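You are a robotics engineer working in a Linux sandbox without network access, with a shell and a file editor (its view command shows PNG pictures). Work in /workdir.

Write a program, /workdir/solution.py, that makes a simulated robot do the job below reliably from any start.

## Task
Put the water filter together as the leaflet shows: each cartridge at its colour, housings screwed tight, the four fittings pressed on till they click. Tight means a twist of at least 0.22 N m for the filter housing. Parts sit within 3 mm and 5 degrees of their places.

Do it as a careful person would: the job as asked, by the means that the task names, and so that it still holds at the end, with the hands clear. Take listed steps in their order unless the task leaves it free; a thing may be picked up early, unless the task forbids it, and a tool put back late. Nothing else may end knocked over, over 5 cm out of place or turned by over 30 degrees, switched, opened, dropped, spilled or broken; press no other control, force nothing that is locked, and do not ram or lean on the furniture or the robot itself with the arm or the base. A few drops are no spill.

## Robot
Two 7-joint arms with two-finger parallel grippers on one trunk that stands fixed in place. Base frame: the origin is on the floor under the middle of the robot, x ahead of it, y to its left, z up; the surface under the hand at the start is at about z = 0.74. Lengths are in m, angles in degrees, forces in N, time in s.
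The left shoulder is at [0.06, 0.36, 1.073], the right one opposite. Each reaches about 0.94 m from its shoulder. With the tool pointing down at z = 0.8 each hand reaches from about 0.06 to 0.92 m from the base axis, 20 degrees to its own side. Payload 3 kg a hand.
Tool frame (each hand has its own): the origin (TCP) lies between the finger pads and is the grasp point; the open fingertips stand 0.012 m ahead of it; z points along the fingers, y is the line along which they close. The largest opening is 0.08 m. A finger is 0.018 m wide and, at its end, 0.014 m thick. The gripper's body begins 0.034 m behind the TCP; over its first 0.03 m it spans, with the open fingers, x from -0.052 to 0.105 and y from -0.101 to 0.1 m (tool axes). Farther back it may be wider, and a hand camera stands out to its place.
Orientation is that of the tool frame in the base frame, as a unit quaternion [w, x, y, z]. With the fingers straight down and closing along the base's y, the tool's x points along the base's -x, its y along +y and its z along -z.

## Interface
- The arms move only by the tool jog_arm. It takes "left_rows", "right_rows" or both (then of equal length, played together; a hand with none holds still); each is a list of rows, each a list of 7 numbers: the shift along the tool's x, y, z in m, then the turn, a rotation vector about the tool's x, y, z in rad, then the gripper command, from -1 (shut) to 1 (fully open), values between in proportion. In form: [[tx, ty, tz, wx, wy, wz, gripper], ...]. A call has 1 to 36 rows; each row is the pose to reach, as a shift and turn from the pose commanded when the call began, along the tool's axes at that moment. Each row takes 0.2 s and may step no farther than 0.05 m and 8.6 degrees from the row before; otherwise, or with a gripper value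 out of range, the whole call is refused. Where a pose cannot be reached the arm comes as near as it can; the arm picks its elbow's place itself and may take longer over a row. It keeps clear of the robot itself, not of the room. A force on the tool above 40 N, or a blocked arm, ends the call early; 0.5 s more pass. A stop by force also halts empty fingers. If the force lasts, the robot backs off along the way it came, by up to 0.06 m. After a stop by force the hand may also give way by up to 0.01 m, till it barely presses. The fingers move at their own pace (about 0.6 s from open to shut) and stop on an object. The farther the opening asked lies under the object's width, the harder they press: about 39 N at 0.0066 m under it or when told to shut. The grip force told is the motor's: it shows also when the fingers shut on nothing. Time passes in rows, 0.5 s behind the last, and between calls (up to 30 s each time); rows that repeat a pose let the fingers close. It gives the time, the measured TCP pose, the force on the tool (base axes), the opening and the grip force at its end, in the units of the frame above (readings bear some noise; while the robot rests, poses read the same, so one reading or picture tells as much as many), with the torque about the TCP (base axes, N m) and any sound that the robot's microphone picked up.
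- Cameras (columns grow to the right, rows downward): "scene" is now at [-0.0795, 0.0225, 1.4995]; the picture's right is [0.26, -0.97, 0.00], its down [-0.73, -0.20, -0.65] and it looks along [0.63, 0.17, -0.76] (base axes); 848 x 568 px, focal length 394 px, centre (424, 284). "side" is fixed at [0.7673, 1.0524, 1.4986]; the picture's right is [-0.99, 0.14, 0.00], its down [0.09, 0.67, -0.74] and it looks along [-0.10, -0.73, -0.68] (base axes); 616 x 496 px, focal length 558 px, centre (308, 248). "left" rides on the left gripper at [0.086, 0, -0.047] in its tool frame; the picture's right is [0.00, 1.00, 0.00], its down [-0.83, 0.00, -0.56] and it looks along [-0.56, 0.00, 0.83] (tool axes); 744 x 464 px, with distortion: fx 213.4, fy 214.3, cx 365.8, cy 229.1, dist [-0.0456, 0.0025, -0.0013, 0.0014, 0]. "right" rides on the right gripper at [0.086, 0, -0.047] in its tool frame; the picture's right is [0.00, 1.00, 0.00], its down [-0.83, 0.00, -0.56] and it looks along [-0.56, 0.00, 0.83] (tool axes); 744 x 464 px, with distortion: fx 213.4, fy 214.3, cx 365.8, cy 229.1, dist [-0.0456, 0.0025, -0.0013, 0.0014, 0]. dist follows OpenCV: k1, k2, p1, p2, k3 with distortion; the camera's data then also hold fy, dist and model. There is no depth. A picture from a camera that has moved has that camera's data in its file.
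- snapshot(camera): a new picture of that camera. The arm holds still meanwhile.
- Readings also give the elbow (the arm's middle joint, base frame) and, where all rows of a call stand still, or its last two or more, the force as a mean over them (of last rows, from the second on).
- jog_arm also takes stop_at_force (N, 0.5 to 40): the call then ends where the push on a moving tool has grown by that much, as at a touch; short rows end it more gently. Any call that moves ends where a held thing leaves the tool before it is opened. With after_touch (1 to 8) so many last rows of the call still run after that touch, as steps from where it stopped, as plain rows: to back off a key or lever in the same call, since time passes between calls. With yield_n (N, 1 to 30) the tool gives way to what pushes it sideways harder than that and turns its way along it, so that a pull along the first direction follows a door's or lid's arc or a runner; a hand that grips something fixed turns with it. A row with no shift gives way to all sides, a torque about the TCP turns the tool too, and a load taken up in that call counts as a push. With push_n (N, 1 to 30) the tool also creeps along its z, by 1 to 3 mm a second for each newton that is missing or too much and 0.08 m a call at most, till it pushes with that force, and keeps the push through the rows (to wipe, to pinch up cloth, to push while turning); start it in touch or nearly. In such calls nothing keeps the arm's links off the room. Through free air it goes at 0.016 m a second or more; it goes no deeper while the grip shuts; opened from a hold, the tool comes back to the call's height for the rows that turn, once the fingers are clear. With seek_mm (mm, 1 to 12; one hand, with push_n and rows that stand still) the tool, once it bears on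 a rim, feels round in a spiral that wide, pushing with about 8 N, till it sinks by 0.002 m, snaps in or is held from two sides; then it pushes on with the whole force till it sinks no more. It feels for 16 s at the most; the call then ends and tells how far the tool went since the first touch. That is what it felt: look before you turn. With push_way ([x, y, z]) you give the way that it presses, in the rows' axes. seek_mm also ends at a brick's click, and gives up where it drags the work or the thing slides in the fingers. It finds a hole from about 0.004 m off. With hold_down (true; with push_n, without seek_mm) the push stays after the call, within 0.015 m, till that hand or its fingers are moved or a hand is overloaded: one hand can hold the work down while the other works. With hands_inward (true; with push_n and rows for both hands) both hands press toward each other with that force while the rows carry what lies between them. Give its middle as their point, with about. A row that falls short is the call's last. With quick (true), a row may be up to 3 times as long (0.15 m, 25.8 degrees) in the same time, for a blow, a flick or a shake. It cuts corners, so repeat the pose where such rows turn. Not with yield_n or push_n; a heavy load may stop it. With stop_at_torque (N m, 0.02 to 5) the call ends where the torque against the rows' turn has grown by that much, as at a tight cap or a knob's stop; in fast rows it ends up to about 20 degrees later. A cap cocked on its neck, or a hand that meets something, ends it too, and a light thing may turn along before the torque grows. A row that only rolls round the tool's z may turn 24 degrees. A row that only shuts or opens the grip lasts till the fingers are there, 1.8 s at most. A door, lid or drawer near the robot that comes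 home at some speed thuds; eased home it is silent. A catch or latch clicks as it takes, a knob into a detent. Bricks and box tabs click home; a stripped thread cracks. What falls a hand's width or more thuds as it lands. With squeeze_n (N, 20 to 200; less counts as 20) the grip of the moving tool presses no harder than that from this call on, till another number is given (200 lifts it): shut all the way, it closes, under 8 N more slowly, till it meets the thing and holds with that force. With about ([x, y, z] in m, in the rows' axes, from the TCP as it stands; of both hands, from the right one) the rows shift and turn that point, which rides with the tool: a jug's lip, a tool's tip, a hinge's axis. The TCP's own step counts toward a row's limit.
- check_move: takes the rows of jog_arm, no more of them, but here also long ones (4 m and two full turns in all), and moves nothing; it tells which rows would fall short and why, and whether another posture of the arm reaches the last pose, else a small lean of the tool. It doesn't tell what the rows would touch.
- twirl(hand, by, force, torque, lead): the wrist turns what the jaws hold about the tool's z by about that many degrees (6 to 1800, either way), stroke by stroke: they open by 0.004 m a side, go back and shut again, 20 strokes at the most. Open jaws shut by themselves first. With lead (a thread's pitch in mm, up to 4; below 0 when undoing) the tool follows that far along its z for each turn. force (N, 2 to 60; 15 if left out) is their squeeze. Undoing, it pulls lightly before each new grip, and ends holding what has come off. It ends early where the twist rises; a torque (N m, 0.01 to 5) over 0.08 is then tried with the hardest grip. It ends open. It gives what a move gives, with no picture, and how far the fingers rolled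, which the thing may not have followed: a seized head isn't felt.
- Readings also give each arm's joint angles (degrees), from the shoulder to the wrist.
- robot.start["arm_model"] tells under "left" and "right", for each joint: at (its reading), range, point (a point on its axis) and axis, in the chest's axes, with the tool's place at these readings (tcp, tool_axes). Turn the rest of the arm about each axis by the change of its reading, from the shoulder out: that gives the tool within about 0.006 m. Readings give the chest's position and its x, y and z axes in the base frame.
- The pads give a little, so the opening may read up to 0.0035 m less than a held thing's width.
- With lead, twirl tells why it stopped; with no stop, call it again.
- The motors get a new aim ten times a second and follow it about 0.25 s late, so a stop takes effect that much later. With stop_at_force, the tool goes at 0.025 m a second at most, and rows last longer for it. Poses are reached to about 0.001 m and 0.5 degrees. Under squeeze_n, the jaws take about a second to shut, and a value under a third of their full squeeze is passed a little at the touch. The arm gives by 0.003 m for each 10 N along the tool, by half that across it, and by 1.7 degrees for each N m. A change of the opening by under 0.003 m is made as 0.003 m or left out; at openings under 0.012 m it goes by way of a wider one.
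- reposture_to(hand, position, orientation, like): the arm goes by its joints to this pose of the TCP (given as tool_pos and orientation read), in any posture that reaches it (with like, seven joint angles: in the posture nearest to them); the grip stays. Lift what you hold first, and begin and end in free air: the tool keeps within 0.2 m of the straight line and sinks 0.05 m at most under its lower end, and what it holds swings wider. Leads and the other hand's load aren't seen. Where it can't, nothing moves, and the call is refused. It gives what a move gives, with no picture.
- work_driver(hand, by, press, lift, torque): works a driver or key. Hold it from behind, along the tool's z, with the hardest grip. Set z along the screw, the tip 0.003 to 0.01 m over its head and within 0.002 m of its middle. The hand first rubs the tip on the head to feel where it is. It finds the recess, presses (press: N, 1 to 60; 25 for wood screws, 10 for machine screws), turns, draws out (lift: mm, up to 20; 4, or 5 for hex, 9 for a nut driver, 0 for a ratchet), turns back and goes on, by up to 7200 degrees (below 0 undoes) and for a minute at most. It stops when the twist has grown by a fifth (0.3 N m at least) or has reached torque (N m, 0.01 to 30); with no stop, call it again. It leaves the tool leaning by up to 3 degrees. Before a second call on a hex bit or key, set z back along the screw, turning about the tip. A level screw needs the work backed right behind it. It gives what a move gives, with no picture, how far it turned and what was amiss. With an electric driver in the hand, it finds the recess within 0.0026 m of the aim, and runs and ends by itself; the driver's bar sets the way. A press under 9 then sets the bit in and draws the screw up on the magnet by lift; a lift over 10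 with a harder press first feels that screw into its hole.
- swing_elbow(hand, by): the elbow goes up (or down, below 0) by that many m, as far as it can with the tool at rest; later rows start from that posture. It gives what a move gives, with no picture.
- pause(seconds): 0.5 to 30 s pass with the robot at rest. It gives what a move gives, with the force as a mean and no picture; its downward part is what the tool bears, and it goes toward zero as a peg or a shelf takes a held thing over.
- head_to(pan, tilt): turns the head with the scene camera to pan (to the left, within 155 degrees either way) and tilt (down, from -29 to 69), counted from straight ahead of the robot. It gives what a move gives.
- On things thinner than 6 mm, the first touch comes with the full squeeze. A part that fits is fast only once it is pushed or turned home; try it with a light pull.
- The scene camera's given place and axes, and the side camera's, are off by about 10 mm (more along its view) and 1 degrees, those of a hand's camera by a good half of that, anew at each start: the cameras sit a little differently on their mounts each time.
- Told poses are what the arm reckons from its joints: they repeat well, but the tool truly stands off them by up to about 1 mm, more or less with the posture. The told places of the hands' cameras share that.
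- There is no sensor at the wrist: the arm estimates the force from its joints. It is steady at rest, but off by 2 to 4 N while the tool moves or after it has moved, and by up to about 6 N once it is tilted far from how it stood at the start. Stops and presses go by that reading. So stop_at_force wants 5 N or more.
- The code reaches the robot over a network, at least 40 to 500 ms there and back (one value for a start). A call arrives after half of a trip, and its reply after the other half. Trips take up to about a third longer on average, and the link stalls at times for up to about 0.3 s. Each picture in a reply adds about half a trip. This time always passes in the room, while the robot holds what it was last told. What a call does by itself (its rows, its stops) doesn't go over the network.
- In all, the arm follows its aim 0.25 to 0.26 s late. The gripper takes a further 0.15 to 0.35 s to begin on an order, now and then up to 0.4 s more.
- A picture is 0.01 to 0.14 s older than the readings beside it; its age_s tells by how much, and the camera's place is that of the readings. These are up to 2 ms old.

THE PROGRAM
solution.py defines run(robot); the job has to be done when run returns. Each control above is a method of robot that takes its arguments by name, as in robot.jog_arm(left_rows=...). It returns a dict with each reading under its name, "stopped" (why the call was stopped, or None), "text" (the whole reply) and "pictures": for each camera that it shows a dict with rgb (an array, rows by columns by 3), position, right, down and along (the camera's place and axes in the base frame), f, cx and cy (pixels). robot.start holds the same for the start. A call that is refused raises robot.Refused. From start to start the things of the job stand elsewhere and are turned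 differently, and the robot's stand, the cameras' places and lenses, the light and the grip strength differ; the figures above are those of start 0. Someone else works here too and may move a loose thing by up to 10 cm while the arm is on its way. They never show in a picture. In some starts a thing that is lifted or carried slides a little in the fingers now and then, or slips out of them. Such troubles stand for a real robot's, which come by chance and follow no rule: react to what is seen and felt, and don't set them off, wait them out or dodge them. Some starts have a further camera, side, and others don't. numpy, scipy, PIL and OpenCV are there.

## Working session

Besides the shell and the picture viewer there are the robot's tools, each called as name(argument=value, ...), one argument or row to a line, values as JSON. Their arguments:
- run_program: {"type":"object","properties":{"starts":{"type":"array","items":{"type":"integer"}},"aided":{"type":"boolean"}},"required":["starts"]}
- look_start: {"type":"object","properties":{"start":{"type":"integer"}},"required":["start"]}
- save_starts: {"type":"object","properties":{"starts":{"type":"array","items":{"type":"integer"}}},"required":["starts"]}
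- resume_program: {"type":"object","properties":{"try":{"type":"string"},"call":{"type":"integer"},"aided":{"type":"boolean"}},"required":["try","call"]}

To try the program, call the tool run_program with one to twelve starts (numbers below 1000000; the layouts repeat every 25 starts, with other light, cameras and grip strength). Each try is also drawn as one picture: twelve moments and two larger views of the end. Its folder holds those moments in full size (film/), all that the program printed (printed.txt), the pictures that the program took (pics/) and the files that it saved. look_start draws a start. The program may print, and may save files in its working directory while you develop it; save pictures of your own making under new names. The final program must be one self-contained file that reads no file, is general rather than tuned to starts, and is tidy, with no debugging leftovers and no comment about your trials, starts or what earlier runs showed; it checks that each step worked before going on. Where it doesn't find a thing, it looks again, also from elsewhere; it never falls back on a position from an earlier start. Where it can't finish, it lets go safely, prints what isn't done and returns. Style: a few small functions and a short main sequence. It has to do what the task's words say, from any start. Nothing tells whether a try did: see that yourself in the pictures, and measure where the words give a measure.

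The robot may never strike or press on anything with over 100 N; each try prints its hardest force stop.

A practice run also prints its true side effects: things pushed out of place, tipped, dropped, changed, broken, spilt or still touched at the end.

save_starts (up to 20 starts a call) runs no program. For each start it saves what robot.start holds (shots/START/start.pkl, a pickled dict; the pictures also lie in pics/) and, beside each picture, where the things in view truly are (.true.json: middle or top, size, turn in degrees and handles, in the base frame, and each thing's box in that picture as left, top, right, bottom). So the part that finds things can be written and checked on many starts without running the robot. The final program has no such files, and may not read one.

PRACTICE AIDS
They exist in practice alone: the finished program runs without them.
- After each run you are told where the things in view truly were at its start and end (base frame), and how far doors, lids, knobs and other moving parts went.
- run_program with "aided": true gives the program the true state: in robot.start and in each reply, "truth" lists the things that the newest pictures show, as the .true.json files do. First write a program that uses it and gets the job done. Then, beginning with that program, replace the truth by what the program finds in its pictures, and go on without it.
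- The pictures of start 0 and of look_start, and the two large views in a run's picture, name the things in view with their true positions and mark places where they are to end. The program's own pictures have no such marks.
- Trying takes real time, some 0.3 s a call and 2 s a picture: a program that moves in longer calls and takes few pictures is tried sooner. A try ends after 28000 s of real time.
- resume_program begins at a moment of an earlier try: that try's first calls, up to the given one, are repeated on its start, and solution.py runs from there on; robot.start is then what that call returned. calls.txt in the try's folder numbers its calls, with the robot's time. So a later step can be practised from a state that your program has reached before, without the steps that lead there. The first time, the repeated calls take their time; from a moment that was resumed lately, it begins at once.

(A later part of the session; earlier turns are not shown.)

```bash
cd /workdir; cat src/c_plan.py src/d_find.py
```

```text
# ---------------------------------------------------------------- planning

AZIMUTHS = np.arange(-180, 180, 10)
RELEASE = 0.005  # how much the jaws open to let a part go


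def box_points(*spans):
    """Points on the faces of a box, at most 12 mm apart."""
    grid = np.array(list(itertools.product(*[np.linspace(a, b, int(abs(b - a) / 0.012) + 2) for a, b in spans])))
    return grid[((grid == grid.min(0)) | (grid == grid.max(0))).any(1)]


BODY = np.vstack([box_points((-0.021, 0.021), (-0.101, 0.101), (-0.07, -0.034)),
                  box_points((-0.03, 0.03), (-0.101, 0.101), (-0.11, -0.10)),
                  box_points((-0.052, -0.025), (-0.017, 0.017), (-0.08, -0.043)),
                  box_points((0.072, 0.107), (-0.015, 0.015), (-0.08, -0.04)),
                  box_points((0.02, 0.08), (-0.015, 0.015), (-0.07, -0.06))])


def finger_points(width):
    half = np.vstack([box_points((-0.009, 0.009), (width / 2, width / 2 + 0.014), (-0.01, 0.012)),
                      box_points((-0.01, 0.01), (width / 2 + 0.015, width / 2 + 0.026), (-0.034, -0.02))])
    return np.vstack([half, half * [1, -1, 1]])


def clearance(points, posts):
    """Least distance of each set of points from upright cylinders (x, y, radius, top)."""
    least = np.full(points.shape[:-2], 1.0)
    for x, y, radius, top in posts:
        out, over = np.hypot(points[..., 0] - x, points[..., 1] - y) - radius, points[..., 2] - top
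        distance = np.where((out > 0) & (over > 0), np.hypot(out, over), np.maximum(out, over))
        least = np.minimum(least, distance.min(-1))
    return least


def posts_of(kind, place):
    return [(*placed(np.array([x, 0, 0]), place)[:2], radius, place[2] + top) for x, radius, top in kind.posts]


def pose_costs(job, poses, part, width):
    """How awkward each pose is with this part: little room, little reach to spare, much lean."""
    axes, tcp, shoulder = tool_axes(poses), poses[:, :3], job.arm.shoulder
    along = axes[:, :, 2]
    hand = tcp[:, None] + np.vstack([BODY, finger_points(width)]) @ axes.transpose(0, 2, 1)
    body, flange = hand[:, :len(BODY)], tcp - 0.207 * along
    inward = shoulder - flange
    inward -= along * (inward * along).sum(1, keepdims=True)
    wrist = flange + 0.088 * inward / np.linalg.norm(inward, axis=1, keepdims=True)
    links = np.stack([tcp - 0.14 * along, flange, wrist, 0.85 * wrist + 0.15 * shoulder], 1)
    posts = [post for post in job.posts(part) if np.linalg.norm(post[:2] - tcp[0, :2]) < 0.35]
    along_base, front = place_axes(job.base).T[:2]  # leaflets stand behind the base and past its outlet end
    beyond = (tcp[0] - job.base[:3]) @ along_base < -0.1
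    wall = min(job.base[:3] @ front - (0.085 if beyond else 0.14), tcp[0] @ front - 0.09)
    room = np.minimum.reduce([clearance(body, posts), clearance(links, posts) - 0.06,
                              2.5 * clearance(hand[:, len(BODY):], posts) + 0.004,
                              clearance(body, posts_of(BASE, job.base)), body[..., 2].min(1) - job.table - 0.02,
                              (hand @ front).min(1) - wall])
    spare = 0.7194 - np.linalg.norm(wrist - shoulder, axis=1)
    roll = np.abs(wrapped(poses[:, 3] - bearing(tcp - shoulder) + 45))
    costs = (np.maximum(0.025 - room, 0) ** 2 * 2e4 + np.maximum(0.02 - spare, 0) * 100
             + np.abs(poses[:, 4]) / 25 + roll / 200 + np.maximum(roll - 120, 0) / 10)
    return np.where((room > 0.002) & (spare > 0.001) & (roll < 150), costs, np.inf)


def grasp_pose(place, grip):
    """The pose for a grip on a part that stands at a place."""
    return np.array([*placed(grip[2:5], place * [1, 1, 1, 1, 0, 0]), place[3] + grip[0], grip[1]])


def facing(place, yaw):
    return np.array([*place[:3], yaw, *place[4:]])


def grip_costs(job, part, place, keyed, play):
    """The yaws that the part may have at a place, and the cost of each grip at each of them."""
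    yaws, grips = [place[3]] if keyed else AZIMUTHS, part.kind.grips
    poses = np.array([[grasp_pose(facing(place, yaw), grip) for grip in grips] for yaw in yaws])
    costs = np.zeros(poses.shape[:2])
    for width in set(grips[:, 5]):
        same = grips[:, 5] == width
        costs[:, same] = pose_costs(job, poses[:, same].reshape(-1, 5), part, width + play).reshape(len(yaws), -1)
    return yaws, costs


def plan(job, part):
    """Chooses the grip, the part's yaw at the pick, and where to set it down with which yaw.

    That is its seat, or else a spot that another part has left, where it can be gripped anew.
    """
    kind, seat = part.kind, job.seat(part)
    pick_yaws, pick = grip_costs(job, part, part.place, kind.keyed, kind.play)
    seat_yaws, put = grip_costs(job, part, seat, kind.keyed, RELEASE)
    grip = (pick.min(0) + put.min(0)).argmin()
    options = [(pick.min(0)[grip] + put.min(0)[grip], grip, None, seat_yaws[put[:, grip].argmin()])]
    for spot in job.spare_spots(part) if options[0][0] > 14 else []:
        yaws, middle = grip_costs(job, part, spot, False, kind.play)
        first, second = pick.min(0) + middle, put.min(0) + middle
        best = (first.min(1) + second.min(1)).argmin()
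        options.append((first[best].min() + second[best].min() + 2, first[best].argmin(), spot, yaws[best]))
    cost, grip, spot, yaw = min(options, key=lambda option: option[0])
    if not np.isfinite(cost):
        raise Trouble("the hand finds no room")
    return Plan(kind.grips[grip], pick_yaws[pick[:, grip].argmin()], spot, yaw)


@dataclass
class Plan:
    grip: np.ndarray
    pick_yaw: float
    spot: np.ndarray  # None for the seat
    put_yaw: float

    def at(self, part):
        return part.place if part.kind.keyed else facing(part.place, self.pick_yaw)

# ---------------------------------------------------------------- finding things

TABLE = 0.74
ROW = {KNOB: 0, STOPPER: 0.05, ELBOW: 0.105, SPOUT: 0.165}
OVERVIEWS = np.array([[0.58, 0.36, 1.06, 0, 0], [0.5, 0.2, 1.1, -45, 0], [0.6, 0.5, 1.1, -60, 10]])
# Poses in the base's frame.
CALIBRATION = [(-0.05, 0.03, 0.146, 0, -10), (0.05, 0.03, 0.146, -180, -10), (0, -0.02, 0.146, -90, 10)]
LOOKOUTS = [(0, 0.1, 0.2, -90, 0), (-0.28, 0.06, 0.21, -90, 0), (0.26, 0.11, 0.2, -90, -5),
            (0.26, 0.03, 0.2, -30, 10), (0.2, 0.22, 0.2, -60, -10), (-0.1, 0.2, 0.2, -120, -10), (-0.25, 0.05, 0.24, -160, 0)]


@dataclass(eq=False)
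class Part:
    kind: Kind
    seat: list
    place: np.ndarray = None  # where it was last seen
    left: np.ndarray = None  # where it was taken from
    fitted: bool = False


class Job:
    """The arm, its camera, and what is known of the scene."""

    def __init__(self, robot):
        self.robot, self.arm = robot, Arm(robot, "left")
        self.mount, self.base, self.table = np.zeros(6), None, TABLE
        self.steps = [[Part(kind, seat) for kind, seat in step] for step in LEAFLET]
        self.parts = sum(self.steps, [])
        self.load = None  # the part in the hand, its origin and its axes in the tool's frame

    def look(self):
        return View(self.robot.snapshot(camera="left")["pictures"]["left"], self.arm, self.mount)

    def over_base(self, pose):
        return np.array([*placed(np.array(pose[:3]), self.base), self.base[3] + pose[3], pose[4]])

    def seat(self, part):
        return np.array([*self.over_base([*part.seat, 0]), 0])

    def posts(self, but=None):
        """Cylinders round all other parts, and round the seats that are still empty."""
        posts = []
        for part in self.parts:
            if part is not but and part.fitted:
                posts += posts_of(part.kind, self.seat(part))
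            elif part is not but and part.place is not None:
                posts += posts_of(part.kind, part.place)
                posts += [(*self.seat(part)[:2], 0.0105, self.base[2] + 0.013)] * bool(part.seat[1])
        return posts

    def spare_spots(self, part):
        """Where a part can be set down: a fitting in the stopper's holder, others where the like of them stood."""
        if part.kind in (ELBOW, SPOUT):
            if part.left is None:
                self.holder = part.place * [1, 1, 1, 0, 0, 0]
                self.holder[:3] -= (ROW[part.kind] - ROW[STOPPER]) * heading(part.place[3] - 90)
            return [self.holder]
        return [other.left for other in self.parts if other.fitted and other.kind.rest == part.kind.rest == 0]


def travel(job, goal):
    """Goes to a pose over the top of whatever stands on the way."""
    arm, start = job.arm, job.arm.pose
    hand = np.vstack([BODY, finger_points(arm.width), *([job.load[1]] if job.load else [])])
    hang = max(-(hand @ tool_axes(pose)[2]).min() for pose in (start, goal))
    way = np.linspace(start[:2], goal[:2], 12)
    tops = [top for x, y, _, top in job.posts(job.load and job.load[0]) if np.hypot(*(way - [x, y]).T).min() < 0.16]
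    known = all(part.place is not None for part in job.parts)
    height = max(tops + [job.table + (0.055 if known else 0.12)]) + hang + 0.02
    if np.abs(arm.unwound(goal) - start)[[0, 1, 3, 4]] @ [1, 1, 0.002, 0.002] > 0.02:
        for pose in (start, goal):
            if pose[2] < height - 0.002:
                go(arm, lifted(pose, height - pose[2]))
    go(arm, goal)


def go(arm, pose, **options):
    if not arm.move(pose, **options):
        raise Trouble(arm.stopped)


def search_base(job, view, middle, reach):
    for place, score in search([view], BASE, np.array([*middle[:2], job.table + BASE.rest]), reach, np.arange(0, 360, 3)):
        return place if score > BASE.least else None


def find_base(job):
    """Looks for the base from high up."""
    for pose in OVERVIEWS:
        travel(job, pose)
        view = job.look()
        job.base = search_base(job, view, pose, 0.45)
        if job.base is not None:
            return view
    raise Trouble("the base is not in sight")


def calibrate(job):
    """Fits the hand camera's mount and the base's place together, from several sides."""
    for _ in range(3):
        job.mount[:] = 0
        views = [find_base(job)]
        for pose in CALIBRATION:
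            travel(job, job.over_base(pose))
            views.append(job.look())
            job.base = refine(views, base_outline, job.base, [0.02, 0.02, 0.002, 3, 0, 0], (14, 10, 6, 3, 2, 1.5), MOUNT_SPREAD)
        if abs(job.base[2] - BASE.rest - TABLE) < 0.003:
            job.base[2] = TABLE + BASE.rest
        job.base = refine(views, base_outline, job.base, [0.02, 0.02, 0, 3, 0, 0], (2, 1.5, 1.5), MOUNT_SPREAD)
        job.table = job.base[2] - BASE.rest
        if min(support(view, base_outline, job.base) for view in views) > 0.25:
            return views
    raise Trouble("the pictures of the base do not agree")


MOUNT_SPREAD = np.array([0.008] * 3 + [0.012] * 3)


def sight_base(job, view):
    """Follows the base in a new picture; False if it has moved by more than a little."""
    known = job.base
    for attempt in range(2):
        guess = search_base(job, view, known, 0.15) if attempt else known
        if guess is not None:
            place = refine([view], base_outline, guess, [0.01, 0.01, 0, 3, 0, 0], (10, 6, 3, 2, 1.5, 1.5))
            if support(view, base_outline, place) > 0.25:
                job.base = place
                return np.linalg.norm((place - known)[:4] * [1, 1, 1, 0.003]) < 0.008
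    view = find_base(job)
    job.base = refine([view], base_outline, job.base, [0.01, 0.01, 0, 3, 0, 0], (6, 3, 2, 1.5))
    return False


def sight(part, views, guess):
    """Fits a standing part near a guess; True if the pictures bear it out."""
    kind = part.kind
    tilt = 2 if kind is SPOUT else 0
    place = refine(views, kind.outline, guess, [0.004, 0.004, 0, 8 * kind.keyed, tilt, tilt], (6, 4, 2, 1.5, 1.5))
    seen = max(support(view, kind.outline, place) for view in views) > kind.least
    if seen:
        part.place = place
    return seen


def spot(job, part, views, middle, reach, yaws=range(0, 360, 12)):
    """Searches the pictures for a loose part round a point."""
    kind = part.kind
    taken = posts_of(BASE, job.base) + [(*other.place[:2], 0.02, 0) for other in job.parts
                                        if other is not part and other.place is not None and not other.fitted]
    middle = np.array([*middle[:2], job.table + kind.rest])
    for guess, _ in itertools.islice(search(views, kind, middle, reach, yaws if kind.keyed else (None,)), 8):
        if all(np.hypot(*(guess[:2] - [x, y])) > radius for x, y, radius, _ in taken) and sight(part, views, guess):
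            return True
    return False


def spot_in_row(job, part, views):
    """The elbow and the spout stand on their board in line with the knob and the stopper."""
    knob, stopper = (other.place for kind in (KNOB, STOPPER) for other in job.parts if other.kind is kind)
    if knob is None or stopper is None:
        return False
    yaw = bearing(stopper - knob)
    return spot(job, part, views, knob[:3] + ROW[part.kind] * heading(yaw), 0.004, [yaw + 90])


def survey(job, wanted, views=()):
    """Goes from lookout to lookout till all wanted parts are found."""
    views, wanted = list(views), sorted(wanted, key=lambda part: part.kind.keyed)
    for part in wanted:
        part.place = None
    for count, pose in enumerate(LOOKOUTS, 1):
        travel(job, job.over_base(pose))
        views.append(job.look())
        if count >= 3 or len(wanted) == 1:
            wanted = [part for part in wanted if not (spot_in_row(job, part, views) if part.kind.keyed
                                                      else spot(job, part, views, job.base, 0.55))]
            if not wanted:
                return
    raise Trouble("not in sight: " + ", ".join(part.kind.name for part in wanted))
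```

```bash
cd /workdir; cat src/e_steps.py; cat dev/log.py; cat dev/x_ring.py
```

```text
# ---------------------------------------------------------------- taking and putting

FEELERS = sorted((0.0011 * (i * heading(0) + j * heading(60)) for i in range(-3, 4) for j in range(-3, 4)),
                 key=lambda offset: (round(np.linalg.norm(offset), 5), bearing(offset)))[:31]


def approach(job, part):
    """Comes down over a part, looking on the way; plans anew if it is not where it was."""
    for _ in range(5):
        way, known = plan(job, part), part.place
        job.arm.jaws = (way.grip[5] + part.kind.play) / 0.04 - 1
        for height in (0.11, 0.045):
            travel(job, lifted(grasp_pose(way.at(part), way.grip), height))
            view = job.look()
            if not (sight(part, [view], part.place) or spot(job, part, [view], known, 0.13, known[3] + np.arange(-40, 41, 10))):
                survey(job, [part])
                break
            if np.linalg.norm((part.place - known)[:3]) > 0.008:
                break
        else:
            if way.spot is not None and part.kind.keyed:
                way.spot = job.spare_spots(part)[0]
            return way
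    raise Trouble("it does not stay in one place")


def take(job, part):
    """Grips a part and lifts it clear."""
    arm, way = job.arm, approach(job, part)
    place = way.at(part)
    pose = grasp_pose(place, way.grip)
    go(arm, lifted(pose, 0.035))
    if not arm.move(pose, speed=0.025, stop_at_force=8) and arm.position[2] > pose[2] + 0.002:
        raise Trouble("the fingers met something")
    origin = (place[:3] - arm.position) @ arm.axes
    origin[1] = (place[:3] - pose[:3]) @ tool_axes(pose)[:, 1]
    if abs(arm.grip(0, squeeze_n=20 if part.kind is SEAL else 200) - way.grip[5]) > 0.003:
        raise Trouble("the grip missed")
    side = tool_axes(pose)[:2, 1]
    place = np.r_[place[:4], side * (side @ place[4:])]  # the jaws straighten it between them
    job.load, part.left = (part, origin, tool_axes(pose).T @ place_axes(place)), place
    go(arm, lifted(pose, 0.02), speed=0.03)
    return way


def load_place(job):
    _, origin, axes = job.load
    axes = job.arm.axes @ axes
    tilt = Rotation.align_vectors([axes[:, 2]], [UP])[0]
    yaw = bearing(tilt.inv().apply(axes[:, 0]))
    return np.array([*(job.arm.position + job.arm.axes @ origin), yaw, *tilt.as_rotvec(degrees=True)[:2]])


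def carry_pose(job, place):
    """The pose that holds the load upright at a place."""
    _, origin, axes = job.load
    pose = np.array([0, 0, 0, 0, np.degrees(np.arctan2(-axes[0, 2], -axes[2, 2]))])
    pose[3] = place[3] - bearing(tool_axes(pose) @ axes[:, 0])
    pose[:3] = place[:3] - tool_axes(pose) @ origin
    return pose


def sight_load(job, view):
    """Measures how the load sits in the jaws."""
    part, guess = job.load[0], load_place(job)
    place = refine([view], part.kind.outline, guess, [0.004, 0.004, 0.004, 0, 4, 4], (10, 6, 4, 2, 1.5, 1.5))
    return ((place - guess)[:3] @ job.arm.axes * 1000).round(1), (place - guess)[4:].round(1), round(float(support(view, part.kind.outline, place)), 2)


def align(job, part, way):
    """Carries the load to just over where it goes; gives the pose that it has there."""
    def home():
        place = job.seat(part) if way.spot is None else way.spot
        return carry_pose(job, place if part.kind.keyed and way.spot is None else facing(place, way.put_yaw))

    for _ in range(5):
        for height in (0.05, 0.012):
            travel(job, lifted(home(), part.kind.entry + height))
            view = job.look()
            sight_load(job, view)
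            if way.spot is None and not sight_base(job, view):
                break
        else:
            return home()
    raise Trouble("the base does not stay in one place")


def press(arm, pose, force, speed=0.008):
    """Pushes down on a pose till the force is there; gives the height that is left over it."""
    arm.move(lifted(pose, -0.004 - force / 1500), speed=speed, stop_at_force=force)
    if not arm.stopped:
        go(arm, lifted(pose, 0.002))
    elif "force" not in arm.stopped:
        raise Trouble(arm.stopped)
    return arm.position[2] - pose[2]


def feel_in(arm, home, entry, force, slack):
    """Lowers the load till it is within the slack of home, trying round the spot where it meets a rim."""
    for offset in FEELERS:
        pose = home + np.r_[offset, 0, 0]
        go(arm, lifted(pose, entry + 0.004), speed=0.05)
        if press(arm, pose, force, 0.012) < slack:
            return pose
        go(arm, lifted(arm.pose, entry + 0.004 + home[2] - arm.position[2]), speed=0.05)
    raise Trouble("it does not go in")


def let_go(job, rise=0.04, play=RELEASE):
    job.arm.grip(job.arm.width + play)
    job.load = None
    go(job.arm, lifted(job.arm.pose, rise), speed=0.08)


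def fit_seal(job, part, home):
    """Lays the seal on its collar, centres it between the fingers and strips it down with their tips."""
    arm = job.arm
    arm.move(lifted(home, 0.0148), speed=0.02, stop_at_force=8)
    let_go(job, 0.03, SEAL.play)
    arm.jaws = 0.066 / 0.04 - 1
    travel(job, job.over_base([*part.seat[:2], 0.046, -90, 0]))
    sight_base(job, job.look())
    for count, azimuth in enumerate((-90, -135, -45, -90)):
        pose = job.over_base([*part.seat[:2], 0.0163, azimuth, 0])
        go(arm, lifted(pose, 0.018))
        if count:
            arm.grip(0.066)
            arm.move(lifted(pose, 0.008), speed=0.02, stop_at_force=8)
            arm.grip(0.056)
            arm.grip(0.062)
            go(arm, lifted(pose, 0.018))
        arm.grip(0.0495)
        left = press(arm, pose, 22, 0.012)
        go(arm, lifted(pose, 0.03))
        if left < 0.002:
            return
    raise Trouble("it does not go down the collar")


def fit_cartridge(job, part, home):
    feel_in(job.arm, home, part.kind.entry, 32, 0.008)
    let_go(job, play=0.01)


def fit_housing(job, part, home):
    """Sets the housing on its collar and screws it down in short strokes."""
    arm = job.arm
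    arm.move(lifted(home, 0.02), speed=0.025, stop_at_force=8)
    feel_in(arm, home, 0.014, 8, 0.0135)
    turn = 0
    for _ in range(16):
        start = job.over_base([*part.seat[:2], 0.096, -32, 0])
        arm.grip(0.068)
        job.load = None
        go(arm, start, spin=110, quick=True)
        if abs(arm.grip(0) - HOUSING.grips[0, 5]) > 0.003:
            raise Trouble("the grip missed")
        arm.move(arm.pose - [0, 0, 0, 116, 0], spin=100 if turn < 680 else 25, push_n=10, stop_at_torque=0.5)
        stroke = wrapped(start[3] - arm.pose[3])
        turn += stroke
        if arm.stopped and stroke < 6:
            break
    else:
        raise Trouble("it does not come tight")
    let_go(job, play=0.012)
    return turn


def fit_fitting(job, part, home):
    arm = job.arm
    pose = feel_in(arm, home, part.kind.entry, 8, 0.006)
    outward = np.r_[heading(bearing(pose[:3] - arm.shoulder)), 0, 0]
    for slant in (0.0015, 0, 0.003, -0.0015, 0.0015, 0):
        press(arm, pose + slant * outward, 33)
        if "snap" in arm.heard:
            break
    else:
        raise Trouble("it does not click")
    if part.kind is STOPPER:  # draws the inlet end nearer, which makes room to fit the elbow
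        go(arm, arm.pose - 0.028 * outward, speed=0.02)
        go(arm, arm.pose + 0.001 * outward)
    let_go(job)


def install(job, part):
    for _ in range(3):
        way = take(job, part)
        home = align(job, part, way)
        job.arm.heard = ""
        if way.spot is None:
            {SEAL: fit_seal, HOUSING: fit_housing, **dict.fromkeys(CARTRIDGES.values(), fit_cartridge)}.get(part.kind, fit_fitting)(job, part, home)
            part.fitted = True
            return
        feel_in(job.arm, home, part.kind.entry, 8, 0.006)
        part.place = facing(way.spot, way.put_yaw)
        let_go(job)


def run(robot):
    other = Arm(robot, "right")
    other.move(lifted(other.pose, 0.08))
    other.move(np.array([0.35, -0.4, 1.15, 0, 0]))
    job = Job(robot)
    survey(job, job.parts, calibrate(job))
    for step in job.steps:
        for part in sorted(step, key=lambda part: np.linalg.norm(part.place[:3] - job.arm.shoulder)):
            install(job, part)
    travel(job, OVERVIEWS[0])

# ================= development logging (not part of the final program)
import pickle, functools, traceback, time
np.set_printoptions(precision=4, suppress=True, linewidth=200)
_L = open('log.txt', 'w'); _S = dict(n=0, snaps=[], truth=None, job=None, clock=0, seen={}, part=None)
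def log(*a): print('%4d %5.0f' % (_S['n'], _S['clock']), *a, file=_L, flush=True)
class _R:
    def __init__(s, r): s.r, s.start, s.Refused = r, r.start, r.Refused
    def __getattr__(s, k):
        def f(**kw):
            o = getattr(s.r, k)(**kw); _S['n'] += 1; _S['clock'] = o.get('clock', _S['clock']); _S['last'] = o
            h = [l for l in o.get('text', '').splitlines() if l.startswith('heard')]
            if o.get('stopped') or h: log('   ', k, {a: b for a, b in kw.items() if 'rows' not in a}, (o.get('stopped') or '').split('hand): ')[-1][:48], h, np.array(o.get('left_tool_pos', [])), o.get('left_ft_force'), o.get('left_gripper_width'))
            return o
        return f
NAMES = {'seal': 'housing seal', 'housing': 'filter housing', 'yellow cartridge': 'sediment', 'black cartridge': 'carbon', 'green cartridge': 'mineral', 'base': 'filter base'}
def true_of(kind, p):
    T = [t for t in _S['truth'] or [] if NAMES.get(kind.name, kind.name) in t['name']]
    if not T: return ''
    t = min(T, key=lambda t: np.linalg.norm(np.array(t['centre'][:2]) - p[:2]))
    c = placed(np.array({'elbow': [.0055, 0, .018], 'spout': [.0165, 0, .054], 'base': [-.004, 0, -.009], 'seal': [0, 0, 0], 'housing': [0, 0, .054], 'stopper': [0, 0, .0135], 'knob': [0, 0, .0095]}.get(kind.name, [0, 0, .045])), p)
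    return 'err %s yaw %s tilt %s' % (((c - t['centre']) * 1000).round(1), round(wrapped(p[3] - t['yaw'] - (180 if kind is BASE else 270)), 1) if kind.keyed else '-', t['tilt'])
_look = Job.look
def _look2(job):
    v = _look(job); o = _S['last']; _S['job'] = job; _S['truth'] = o.get('truth'); v.n = _S['n']
    d = {k: x for k, x in o['pictures']['left'].items()}
    _S['snaps'].append(dict(d, n=_S['n'], tool=(job.arm.position, job.arm.axes), w=job.arm.width, truth=o.get('truth'), mount=job.mount.copy(), base=job.base, part=_S['part'] and _S['part'].kind.name,
                            place=_S['part'] and _S['part'].place, load=job.load and load_place(job)))
    for t in o.get('truth') or []:
        old = _S['seen'].setdefault(t['name'], [])
        if not any(np.linalg.norm(np.array(t['centre']) - c) < .004 for c in old):
            if len(old) >= (3 if 'housing' in t['name'] else 1) and not (_S['part'] and NAMES.get(_S['part'].kind.name, _S['part'].kind.name) in t['name'] and (job.load or _S.get('put'))):
                log('MOVED', t['name'], t['centre'], t['yaw'], t['tilt'], 'from', min(old, key=lambda c: np.linalg.norm(np.array(t['centre']) - c)))
            old.append(t['centre'])
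    return v
Job.look = _look2
def wrap(name, after=None, before=None):
    f = globals()[name]
    @functools.wraps(f)
    def g(*a, **k):
        if before: before(*a, **k)
        r = f(*a, **k)
        if after: after(r, *a, **k)
        return r
    globals()[name] = g
wrap('calibrate', lambda r, job: log('calibrated', job.mount, job.base, true_of(BASE, job.base), [round(support(v, base_outline, job.base), 2) for v in r]))
wrap('sight', lambda r, part, views, guess: log('  sight', part.kind.name, r, part.place if r else guess, 'sup %.2f' % max(support(v, part.kind.outline, part.place if r else guess) for v in views), true_of(part.kind, part.place if r else guess)))
wrap('sight_base', lambda r, job, v: log('  base', r, job.base[:4], 'sup %.2f' % support(v, base_outline, job.base), true_of(BASE, job.base)))
wrap('plan', lambda r, job, part: log('  plan', r.grip, round(r.pick_yaw), r.spot, round(r.put_yaw)))
wrap('press', lambda r, arm, pose, force, *a: log('  press', force, 'left %.1f' % (r * 1000), arm.force))
wrap('take', lambda r, job, part: log('  taken', job.arm.width, job.load[1]), lambda job, part: _S.update(put=False))
wrap('fit_housing', lambda r, *a: log('  turned', r))
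wrap('align', lambda *a: _S.update(put=True))
wrap('sight_load', lambda r, job, v: log('  load', *r, 'w', job.arm.width, 'sup %.2f' % support(v, job.load[0].kind.outline, load_place(job)), true_of(job.load[0].kind, load_place(job))))
wrap('install', None, lambda job, part: (_S.update(part=part), log('=====', part.kind.name, part.seat)))
_install = install
def install(job, part):
    if part.kind.name.split()[-1] in SKIP:
        part.fitted, part.left = True, None; job.ghosts = getattr(job, 'ghosts', []) + posts_of(part.kind, part.place); return
    try: _install(job, part)
    except Trouble as t:
        log('TROUBLE', t); print(part.kind.name, t); job.look(); job.arm.grip(min(job.arm.width + .012, .08)); job.load = None; job.arm.move(lifted(job.arm.pose, .06)); job.look()
_posts = Job.posts; Job.posts = lambda s, but=None: _posts(s, but) + getattr(s, 'ghosts', [])
_spare = Job.spare_spots; Job.spare_spots = lambda s, p: [x for x in _spare(s, p) if x is not None]
SKIP = ()
_run = run
def run(robot):
    try: _run(_R(robot))
    except Exception: log(traceback.format_exc()); print(traceback.format_exc()[-200:])
    if _S['job']: print('fitted', sum(p.fitted for p in _S['job'].parts))
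    pickle.dump(_S['snaps'], open('views.pkl', 'wb'))
def ring(job, x):
    v = job.look(); g = np.r_[placed(np.array([x, 0, .012]), job.base), 0, 0, 0]
    p = refine([v], seal_outline, g, [.004, .004, .004, 0, 10, 10], (12, 8, 6, 4, 2, 1.5, 1.5))
    t = min([t for t in _S['truth'] if t['name'] == 'housing seal'], key=lambda t: np.linalg.norm(t['centre'] - g[:3]))
    log('ring', ((p - g)[:3] @ place_axes(job.base) * 1000).round(1), p[4:].round(1), round(float(support(v, seal_outline, p)), 2), t['centre'], t['tilt'])
    return p
def _run(robot):
    job = Job(robot); arm = job.arm; job.mount[:] = MOUNT; job.base = BASE0
    arm.jaws = arm.width / .04 - 1
    sight_base(job, job.look())
    x = min(COLLARS.values(), key=lambda x: abs(x - ((arm.position - job.base[:3]) @ place_axes(job.base))[0]))
    p = ring(job, x)
    az = wrapped(2 * (bearing(place_axes(p)[:, 2]) + 90 - job.base[3] + 90)) / 2 - 90
    pose = job.over_base([x, 0, 0.0163, az, 0]); log('az', az)
    go(arm, lifted(pose, .028))
    arm.grip(.042); press(arm, lifted(pose, .01), 34, .012); log(arm.width)
    go(arm, lifted(pose, .028)); ring(job, x)
    arm.grip(.051); press(arm, pose, 34, .012); log(arm.width)
    go(arm, lifted(pose, 0.03)); ring(job, x)
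```

```bash
cd /workdir; cat tmp/lib2.py tmp/shapes0.py tmp/hand.py; cat lg.sh; ls runs | tail -30
```

```text
import pickle,glob,time,sys,os
os.environ['OPENBLAS_NUM_THREADS']='1'
exec(''.join(open('/workdir/src/'+f).read() for f in('a_arm.py','b_vision.py')))
_s=open('/workdir/src_v1/c_plan.py').read(); exec(_s[:_s.index('def clearance')])
exec(open('/workdir/tmp/shapes0.py').read())
np.set_printoptions(precision=4,suppress=True,linewidth=170)
class FA:
    def __init__(s,d): s.position,s.axes=d['tool']; s.width=d['w']
def mk(d,m=None):
    v=View(d,FA(d),d['mount'] if m is None else m); v.d=d; return v
def loadrun(r):
    f=glob.glob('/workdir/runs/%s*/views.pkl'%r)[0]; return {d['n']:d for d in pickle.load(open(f,'rb'))}
def draw(v,items,k=3,crop=None,size=130):
    im=cv2.resize((v.rgb*(.6+.4*v.free[...,None])).astype(np.uint8)[...,::-1],None,fx=k,fy=k,interpolation=cv2.INTER_CUBIC)
    for o,p in items:
        e,pt=o.outline((v.eye-p[:3])@place_axes(p)); e=placed(e,p); mid,inw=v.normals(e); f,ok=v.trace(e,pt,1.5)
        for q,n,g in zip(mid,inw,ok):
            P=lambda q:tuple(np.round((q+.5)*k-.5).astype(int).clip(-9999,9999).tolist())
            cv2.line(im,P(q),P(q+n*.8),(255,255,0),1); cv2.circle(im,P(q),1,(0,255,0) if g.any() else (255,0,255),-1)
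    if crop is not None:
        c=(v.pixels(np.array(crop))*k).astype(int); s=size*k//2; im=np.pad(im,((s,s),(s,s),(0,0))); c=np.clip(c,0,np.array(im.shape[1::-1])-2*s); im=im[c[1]:c[1]+2*s,c[0]:c[0]+2*s]
    return im[::-1,::-1].copy()
def sheet(ims,cols,f='/workdir/tmp/a.png'):
    ims=list(ims)
    while len(ims)%cols: ims.append(ims[0]*0)
    cv2.imwrite(f,np.vstack([np.hstack(ims[i:i+cols]) for i in range(0,len(ims),cols)]))
def stack(*layers, x=0, y=0):
    return [(paint, [x, y, low], [x, y, high], radius) for paint, low, high, radius in layers]
def pipe(paint, line, radius):
    return [(paint, start, end, radius) for start, end in zip(line, line[1:])]
def mk_cart(paint,d): return Shape(stack(("white",d[0],d[1],d[2]),(paint,d[1],.09-d[1],d[3]),("white",.09-d[1],.09-d[0],d[2]),("black",d[0]-.0001,.0901-d[0],d[4])))
def mk_housing(d): return Shape(stack(("blue",d[0],d[1],d[2]),(None,d[1],d[3],d[7]),("blue",d[3],d[4],d[5]),("blue",d[4],d[8],d[6])))
def mk_stopper(d): return Shape(stack(("red",d[0],d[1],d[2]),("red",d[1],d[3],d[4])))
def mk_elbow(d): return Shape(stack(("blue",d[0],d[1],d[2]),("blue",d[1],d[3],d[4]),("blue",d[3],d[5],d[6]))+pipe("blue",[[0,0,d[7]],[d[8],0,d[7]]],d[9]))
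def mk_knob(d): return Shape(stack(("orange",d[0],d[1],d[2]),("orange",d[1],d[3],d[4])))
def mk_seal(d): return Shape(pipe("rubber",d[0]*heading(np.linspace(0,360,31)),d[1]))
def mk_spout(d):
    bend=d[4]*heading(np.linspace(180,90,4))[:,[0,2,1]]
    line=np.vstack([[0,0,d[1]],[d[4],0,d[3]]+bend,[d[5]-d[4],0,d[3]]+bend[::-1]*[-1,1,1],[d[5],0,d[6]]])
    return Shape(stack(("steel",0,d[0],.0045),("steel",d[0],d[1],d[2]))+pipe("steel",line,d[7]))
DIMS={'cartridge':[.0003,.008,.019,.0185,.0047],'housing':[.0005,.014,.0284,.0876,.0915,.0275,.0175,.0265,.1072],'stopper':[0.0003,.014,.0045,.0262,.0085],
'elbow':[.0003,.014,.0045,.033,.009,.036,.0062,.0257,.02,.0064],'knob':[0,.0172,.0122,.0188,.0113],'seal':[.0262,.0023],'spout':[.014,.033,.0094,.0875,.0134,.0368,.079,.0052]}
def make(name,d=None):
    k=name.split()[-1]; d=DIMS[k] if d is None else d
    return mk_cart(name.split()[0],d) if k=='cartridge' else globals()['mk_'+k](d)
DIMS={'cartridge':[.0008,.008,.019,.0185,.0042],'housing':[.0013,.0132,.0285,.0882,.0906,.0274,.0169,.0271,.1071],'stopper':[0.0008,.014,.0047,.0264,.0086],
'elbow':[.0005,.014,.0047,.0332,.009,.036,.0061,.026,.0195,.0064],'knob':[0.0003,.0177,.0123,.0188,.011],'seal':[.0262,.0023],'spout':[.0143,.0338,.0095,.0876,.0132,.0372,.0783,.0053]}
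exec(open('/workdir/tmp/lib2.py').read())
S=pickle.load(open('/workdir/tmp/samples.pkl','rb'))
rng=np.random.default_rng(0)
def slid(place,tcp,axes,slides):
    slides=np.atleast_2d(slides); turn=slides[:,3:]*axes[:,1]
    origin=np.einsum('nij,nj->ni',turned(np.radians(turn)),place[:3]-tcp+slides[:,:3]@axes.T)
    return np.c_[tcp+origin,np.full(len(slides),place[3]),place[4:]+turn[:,:2]]
def fit(v,sh,p,tcp,axes,wide):
    if wide:
        G=np.array(list(itertools.product(np.arange(-.012,.0121,.003),[0],np.arange(-.009,.0301,.003),range(-30,31,5))))
        P=slid(p,tcp,axes,G); sc=support([v],sh,P,.0025,2); starts=P[np.argsort(-sc)[:4]]
    else: starts=[p]
    out=[]
    for q in starts:
        fr=slid(q,tcp,axes,np.diag([.004,.0007,.004,5]))-q
        out.append(refine([v],sh,q,fr,(6,4,2,1.5,1.5)))
    sc=support([v],sh,np.array(out)); return out[sc.argmax()],sc.max()
for k in sys.argv[1:]:
    R=[]
    for s in [s for s in S if s['held'] and s['part'].split()[-1]==k]:
        v=mk(s); sh=make(s['part']); tcp,axes=s['tool']; p=s['p']
        if k=='seal': v=v.without(v.fingers)
        row=[support([v],sh,p)[0]]
        for wide in (0,1):
            g=slid(p,tcp,axes,[rng.uniform(-.005,.005),0,-rng.uniform(0,.012),rng.uniform(-15,15)])[0] if wide else p
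            q,sc=fit(v,sh,g,tcp,axes,wide); side=axes[:,1]; ahead=np.cross(side,UP); e=q-p
            row+=[sc,e[:3]@ahead*1e3,e[:3]@side*1e3,e[2]*1e3,e[4:]@side[:2]]
        R.append(row)
        if os.environ.get('V'): print(s['run'],s['n'],np.round(row,2),s['t']['tilt'])
    R=np.array(R); print(k,len(R),'min sup',R[:,[0,1,6]].min(0).round(2),'\n mean',R.mean(0).round(2),'\n std ',R.std(0).round(2),'\n max ',np.abs(R).max(0).round(2),flush=True)
#!/bin/bash
sed -E 's/stopped in row [0-9]+ \(left hand\): //; s/the force on the tool changed[^[]*/TOUCH /; s/the torque grew[^[]*/TORQUE /; s/np.int64//g; s/Plan\(grip=array//; s/ +/ /g; s/jog_arm //; s/stop_at_//' /workdir/runs/$1*/log.txt | cut -c1-${2:-150}
014_start3
015_start3
016_start3
017_start3
018_start13
019_start25
019_start26
020_start27
020_start29
020_start31
020_start32
020_start34
020_start37
020_start38
020_start39
020_start41
020_start46
021_start3
022_start3
023_start3
024_start3
025_start0
025_start14
025_start21
025_start4
026_start14
027_start14
028_start14
029_start21
030_start14
```

View /workdir/start0/pics/000_scene.png

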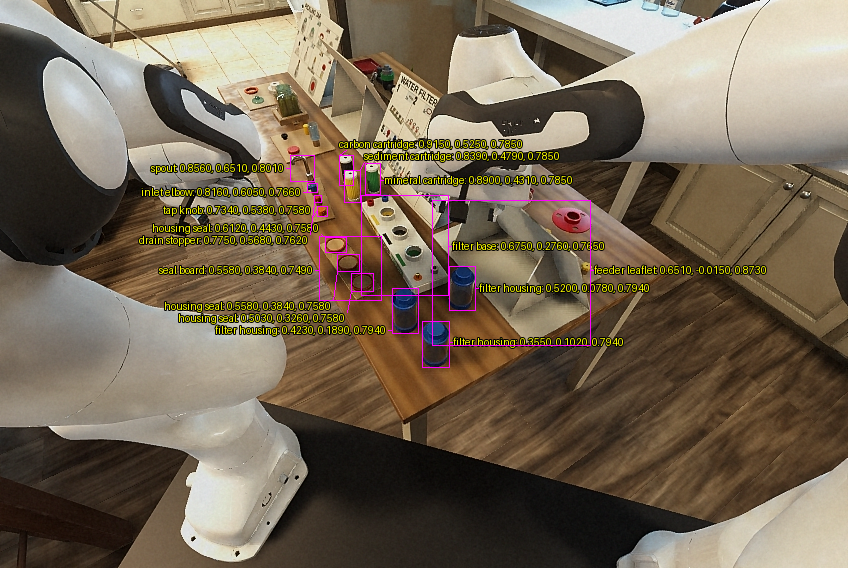

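```bash
cd /workdir; ls shots | head -40 | tr '\n' ' '; cat tmp/truths.py | head -30; head -60 tmp/truths.txt | cut -c1-220; cat tmp/samples.py
```

```text
0 1 10 11 12 13 14 15 16 17 18 19 2 20 21 22 23 24 3 4 5 6 7 8 9 import json,glob,pickle
for s in range(25):
    T={}
    for f in glob.glob(f'shots/{s}/pics/*.true.json'):
        for t in json.load(open(f))['things']:
            T[(t['name'],tuple(t['centre']))]=t
    d=pickle.load(open(f'shots/{s}/start.pkl','rb'))
    print('==',s,list(d['pictures']),d['left_tool_pos'],d['right_tool_pos'],d['left_orientation'],d['head pan, tilt'],d['chest position'])
    for k in sorted(T):
        t=T[k]; print('   ',t['name'],t['centre'],t['size'],t['yaw'],t['tilt'],t['foot_top_z'],{a:b for a,b in t.items() if a not in('name','centre','size','yaw','tilt','foot_top_z','box')} or '')
== 0 ['scene', 'right', 'left', 'side'] [0.3931, 0.5449, 0.994] [0.4783, 0.0809, 1.0553] [0.0, 0.0, 1.0, 0.0] [14.9, 49.4] [0.0001, 0.0001, 1.0731]
    carbon cartridge [0.915, 0.525, 0.785] [0.038, 0.038, 0.09] -112.0 0 [0.74, 0.83] 
    drain stopper [0.775, 0.568, 0.762] [0.018, 0.018, 0.026] -144.0 0 [0.748, 0.775] 
    feeder leaflet [0.651, -0.015, 0.873] [0.42, 0.193, 0.265] 45.0 0 [0.74, 1.005] 
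    filter base [0.675, 0.276, 0.765] [0.37, 0.096, 0.05] -139.0 0 [0.74, 0.79] 
    filter housing [0.355, 0.102, 0.794] [0.057, 0.057, 0.108] -108.0 0 [0.74, 0.848] 
    filter housing [0.423, 0.189, 0.794] [0.057, 0.057, 0.108] -155.0 0 [0.74, 0.848] 
    filter housing [0.52, 0.078, 0.794] [0.057, 0.057, 0.108] -131.0 0 [0.74, 0.848] 
    housing seal [0.503, 0.326, 0.758] [0.057, 0.057, 0.004] -133.0 0 [0.756, 0.761] 
    housing seal [0.558, 0.384, 0.758] [0.057, 0.057, 0.004] -133.0 0 [0.756, 0.761] 
    housing seal [0.612, 0.443, 0.758] [0.057, 0.057, 0.004] -133.0 0 [0.756, 0.761] 
    inlet elbow [0.816, 0.605, 0.766] [0.018, 0.029, 0.036] -144.0 0 [0.749, 0.784] 
    mineral cartridge [0.89, 0.431, 0.785] [0.038, 0.038, 0.09] -127.0 0 [0.74, 0.83] 
    seal board [0.558, 0.384, 0.749] [0.23, 0.07, 0.018] -133.0 0 [0.74, 0.758] 
    sediment cartridge [0.839, 0.479, 0.785] [0.038, 0.038, 0.09] -147.0 0 [0.74, 0.83] 
    spout [0.856, 0.651, 0.801] [0.019, 0.053, 0.106] -144.0 3 [0.747, 0.855] 
    tap knob [0.734, 0.538, 0.758] [0.025, 0.025, 0.019] -144.0 0 [0.748, 0.767] 
== 1 ['scene', 'right', 'left', 'side'] [0.4474, 0.4773, 1.0338] [0.5966, 0.007, 1.0189] [0.001, 0.0, 1.0, 0.0] [15.6, 48.4] [-0.0, -0.0002, 1.0731]
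    carbon cartridge [0.918, 0.574, 0.785] [0.038, 0.038, 0.09] -106.0 0 [0.74, 0.83] 
    drain stopper [0.757, 0.549, 0.762] [0.018, 0.018, 0.026] -133.0 0 [0.748, 0.775] 
    feeder leaflet [0.651, -0.015, 0.873] [0.42, 0.193, 0.265] 45.0 0 [0.74, 1.005] 
    filter base [0.658, 0.28, 0.765] [0.37, 0.096, 0.05] -131.0 0 [0.74, 0.79] 
    filter housing [0.342, 0.107, 0.794] [0.057, 0.057, 0.108] -103.0 0 [0.74, 0.848] 
    filter housing [0.408, 0.236, 0.794] [0.057, 0.057, 0.108] -133.0 0 [0.74, 0.848] 
    filter housing [0.511, 0.077, 0.794] [0.057, 0.057, 0.108] -149.0 0 [0.74, 0.848] 
    housing seal [0.515, 0.307, 0.758] [0.057, 0.057, 0.004] -134.0 0 [0.756, 0.761] 
    housing seal [0.571, 0.365, 0.758] [0.057, 0.057, 0.004] -134.0 0 [0.756, 0.761] 
    housing seal [0.626, 0.423, 0.758] [0.057, 0.057, 0.004] -134.0 0 [0.756, 0.761] 
    inlet elbow [0.79, 0.593, 0.766] [0.018, 0.029, 0.036] -133.0 0 [0.749, 0.784] 
    mineral cartridge [0.902, 0.47, 0.785] [0.038, 0.038, 0.09] -106.0 0 [0.74, 0.83] 
    seal board [0.571, 0.365, 0.749] [0.23, 0.07, 0.018] -134.0 0 [0.74, 0.758] 
    sediment cartridge [0.807, 0.481, 0.785] [0.038, 0.038, 0.09] -161.0 0 [0.74, 0.83] 
    spout [0.821, 0.646, 0.801] [0.019, 0.053, 0.106] -133.0 3 [0.747, 0.855] 
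    tap knob [0.723, 0.512, 0.758] [0.025, 0.025, 0.019] -133.0 0 [0.748, 0.767] 
== 2 ['scene', 'right', 'left', 'side'] [0.3875, 0.5483, 1.0697] [0.4783, 0.0818, 1.0758] [0.0, 0.001, 1.0, 0.0] [15.6, 47.9] [0.0, 0.0002, 1.073]
    carbon cartridge [0.908, 0.624, 0.785] [0.038, 0.038, 0.09] -124.0 0 [0.74, 0.83] 
    drain stopper [0.744, 0.519, 0.762] [0.018, 0.018, 0.026] -134.0 0 [0.748, 0.775] 
    feeder leaflet [0.651, -0.015, 0.873] [0.42, 0.193, 0.265] 45.0 0 [0.74, 1.005] 
    filter base [0.672, 0.274, 0.765] [0.37, 0.096, 0.05] -139.0 0 [0.74, 0.79] 
    filter housing [0.354, 0.132, 0.794] [0.057, 0.057, 0.108] -107.0 0 [0.74, 0.848] 
    filter housing [0.436, 0.178, 0.794] [0.057, 0.057, 0.108] -140.0 0 [0.74, 0.848] 
    filter housing [0.521, 0.065, 0.794] [0.057, 0.057, 0.108] -145.0 0 [0.74, 0.848] 
    housing seal [0.509, 0.319, 0.758] [0.057, 0.057, 0.004] -132.0 0 [0.756, 0.761] 
    housing seal [0.561, 0.379, 0.758] [0.057, 0.057, 0.004] -132.0 0 [0.756, 0.761] 
    housing seal [0.614, 0.439, 0.758] [0.057, 0.057, 0.004] -132.0 0 [0.756, 0.761] 
    inlet elbow [0.779, 0.562, 0.766] [0.018, 0.029, 0.036] -134.0 0 [0.749, 0.784] 
    mineral cartridge [0.93, 0.473, 0.785] [0.038, 0.038, 0.09] -141.0 0 [0.74, 0.83] 
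    seal board [0.562, 0.379, 0.749] [0.23, 0.07, 0.018] -131.0 0 [0.74, 0.758] 
    sediment cartridge [0.828, 0.501, 0.785] [0.038, 0.038, 0.09] -135.0 0 [0.74, 0.83] 
    spout [0.811, 0.614, 0.801] [0.019, 0.053, 0.106] -134.0 3 [0.747, 0.855] 
    tap knob [0.709, 0.483, 0.758] [0.025, 0.025, 0.019] -134.0 0 [0.748, 0.767] 
== 3 ['scene', 'right', 'left', 'side'] [0.4209, 0.4243, 1.0611] [0.5415, 0.0298, 1.0379] [-0.001, 0.0, 1.0, 0.0] [15.1, 45.3] [-0.0, -0.0, 1.0731]
    carbon cartridge [0.894, 0.563, 0.785] [0.038, 0.038, 0.09] -148.0 0 [0.74, 0.83] 
    drain stopper [0.734, 0.571, 0.762] [0.018, 0.018, 0.026] -130.0 0 [0.748, 0.775] 
    feeder leaflet [0.651, -0.015, 0.873] [0.42, 0.193, 0.265] 45.0 0 [0.74, 1.005] 
    filter base [0.657, 0.292, 0.765] [0.37, 0.096, 0.05] -137.0 0 [0.74, 0.79] 
    filter housing [0.424, 0.155, 0.794] [0.057, 0.057, 0.108] -162.0 0 [0.74, 0.848] 
    filter housing [0.441, 0.004, 0.794] [0.057, 0.057, 0.108] -133.0 0 [0.74, 0.848] 
    filter housing [0.513, 0.091, 0.794] [0.057, 0.057, 0.108] -153.0 0 [0.74, 0.848] 
    housing seal [0.542, 0.34, 0.758] [0.057, 0.057, 0.004] -129.0 0 [0.756, 0.761] 
exec(open('/workdir/tmp/lib2.py').read())
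NAMES = {'seal': 'housing seal', 'housing': 'filter housing', 'yellow cartridge': 'sediment', 'black cartridge': 'carbon', 'green cartridge': 'mineral'}
CEN={'elbow': [.0055, 0, .018], 'spout': [.017, 0, .053], 'seal': [0, 0, 0], 'housing': [0, 0, .054], 'stopper': [0, 0, .0132], 'knob': [0, 0, .0095]}
S=[]
for r in ['024_start3','025_start0','025_start4','025_start14','025_start21']:
    for n,d in loadrun(r).items():
        if not d['part']: continue
        p=d['load'] if d['load'] is not None else d['place']
        T=[t for t in d['truth'] if NAMES.get(d['part'],d['part']) in t['name']]
        if not T: continue
        c=placed(np.array(CEN.get(d['part'],[0,0,.045])),p); t=min(T,key=lambda t:np.linalg.norm(t['centre']-c))
        if np.linalg.norm(t['centre']-c)>.0045 or np.linalg.norm(d['tool'][0]-c)>.2: continue
        S.append(dict(d,run=r,p=p,held=d['load'] is not None,t=t,c=c))
pickle.dump(S,open('/workdir/tmp/samples.pkl','wb'))
import collections; print(collections.Counter((s['part'].split()[-1],s['held']) for s in S))
```

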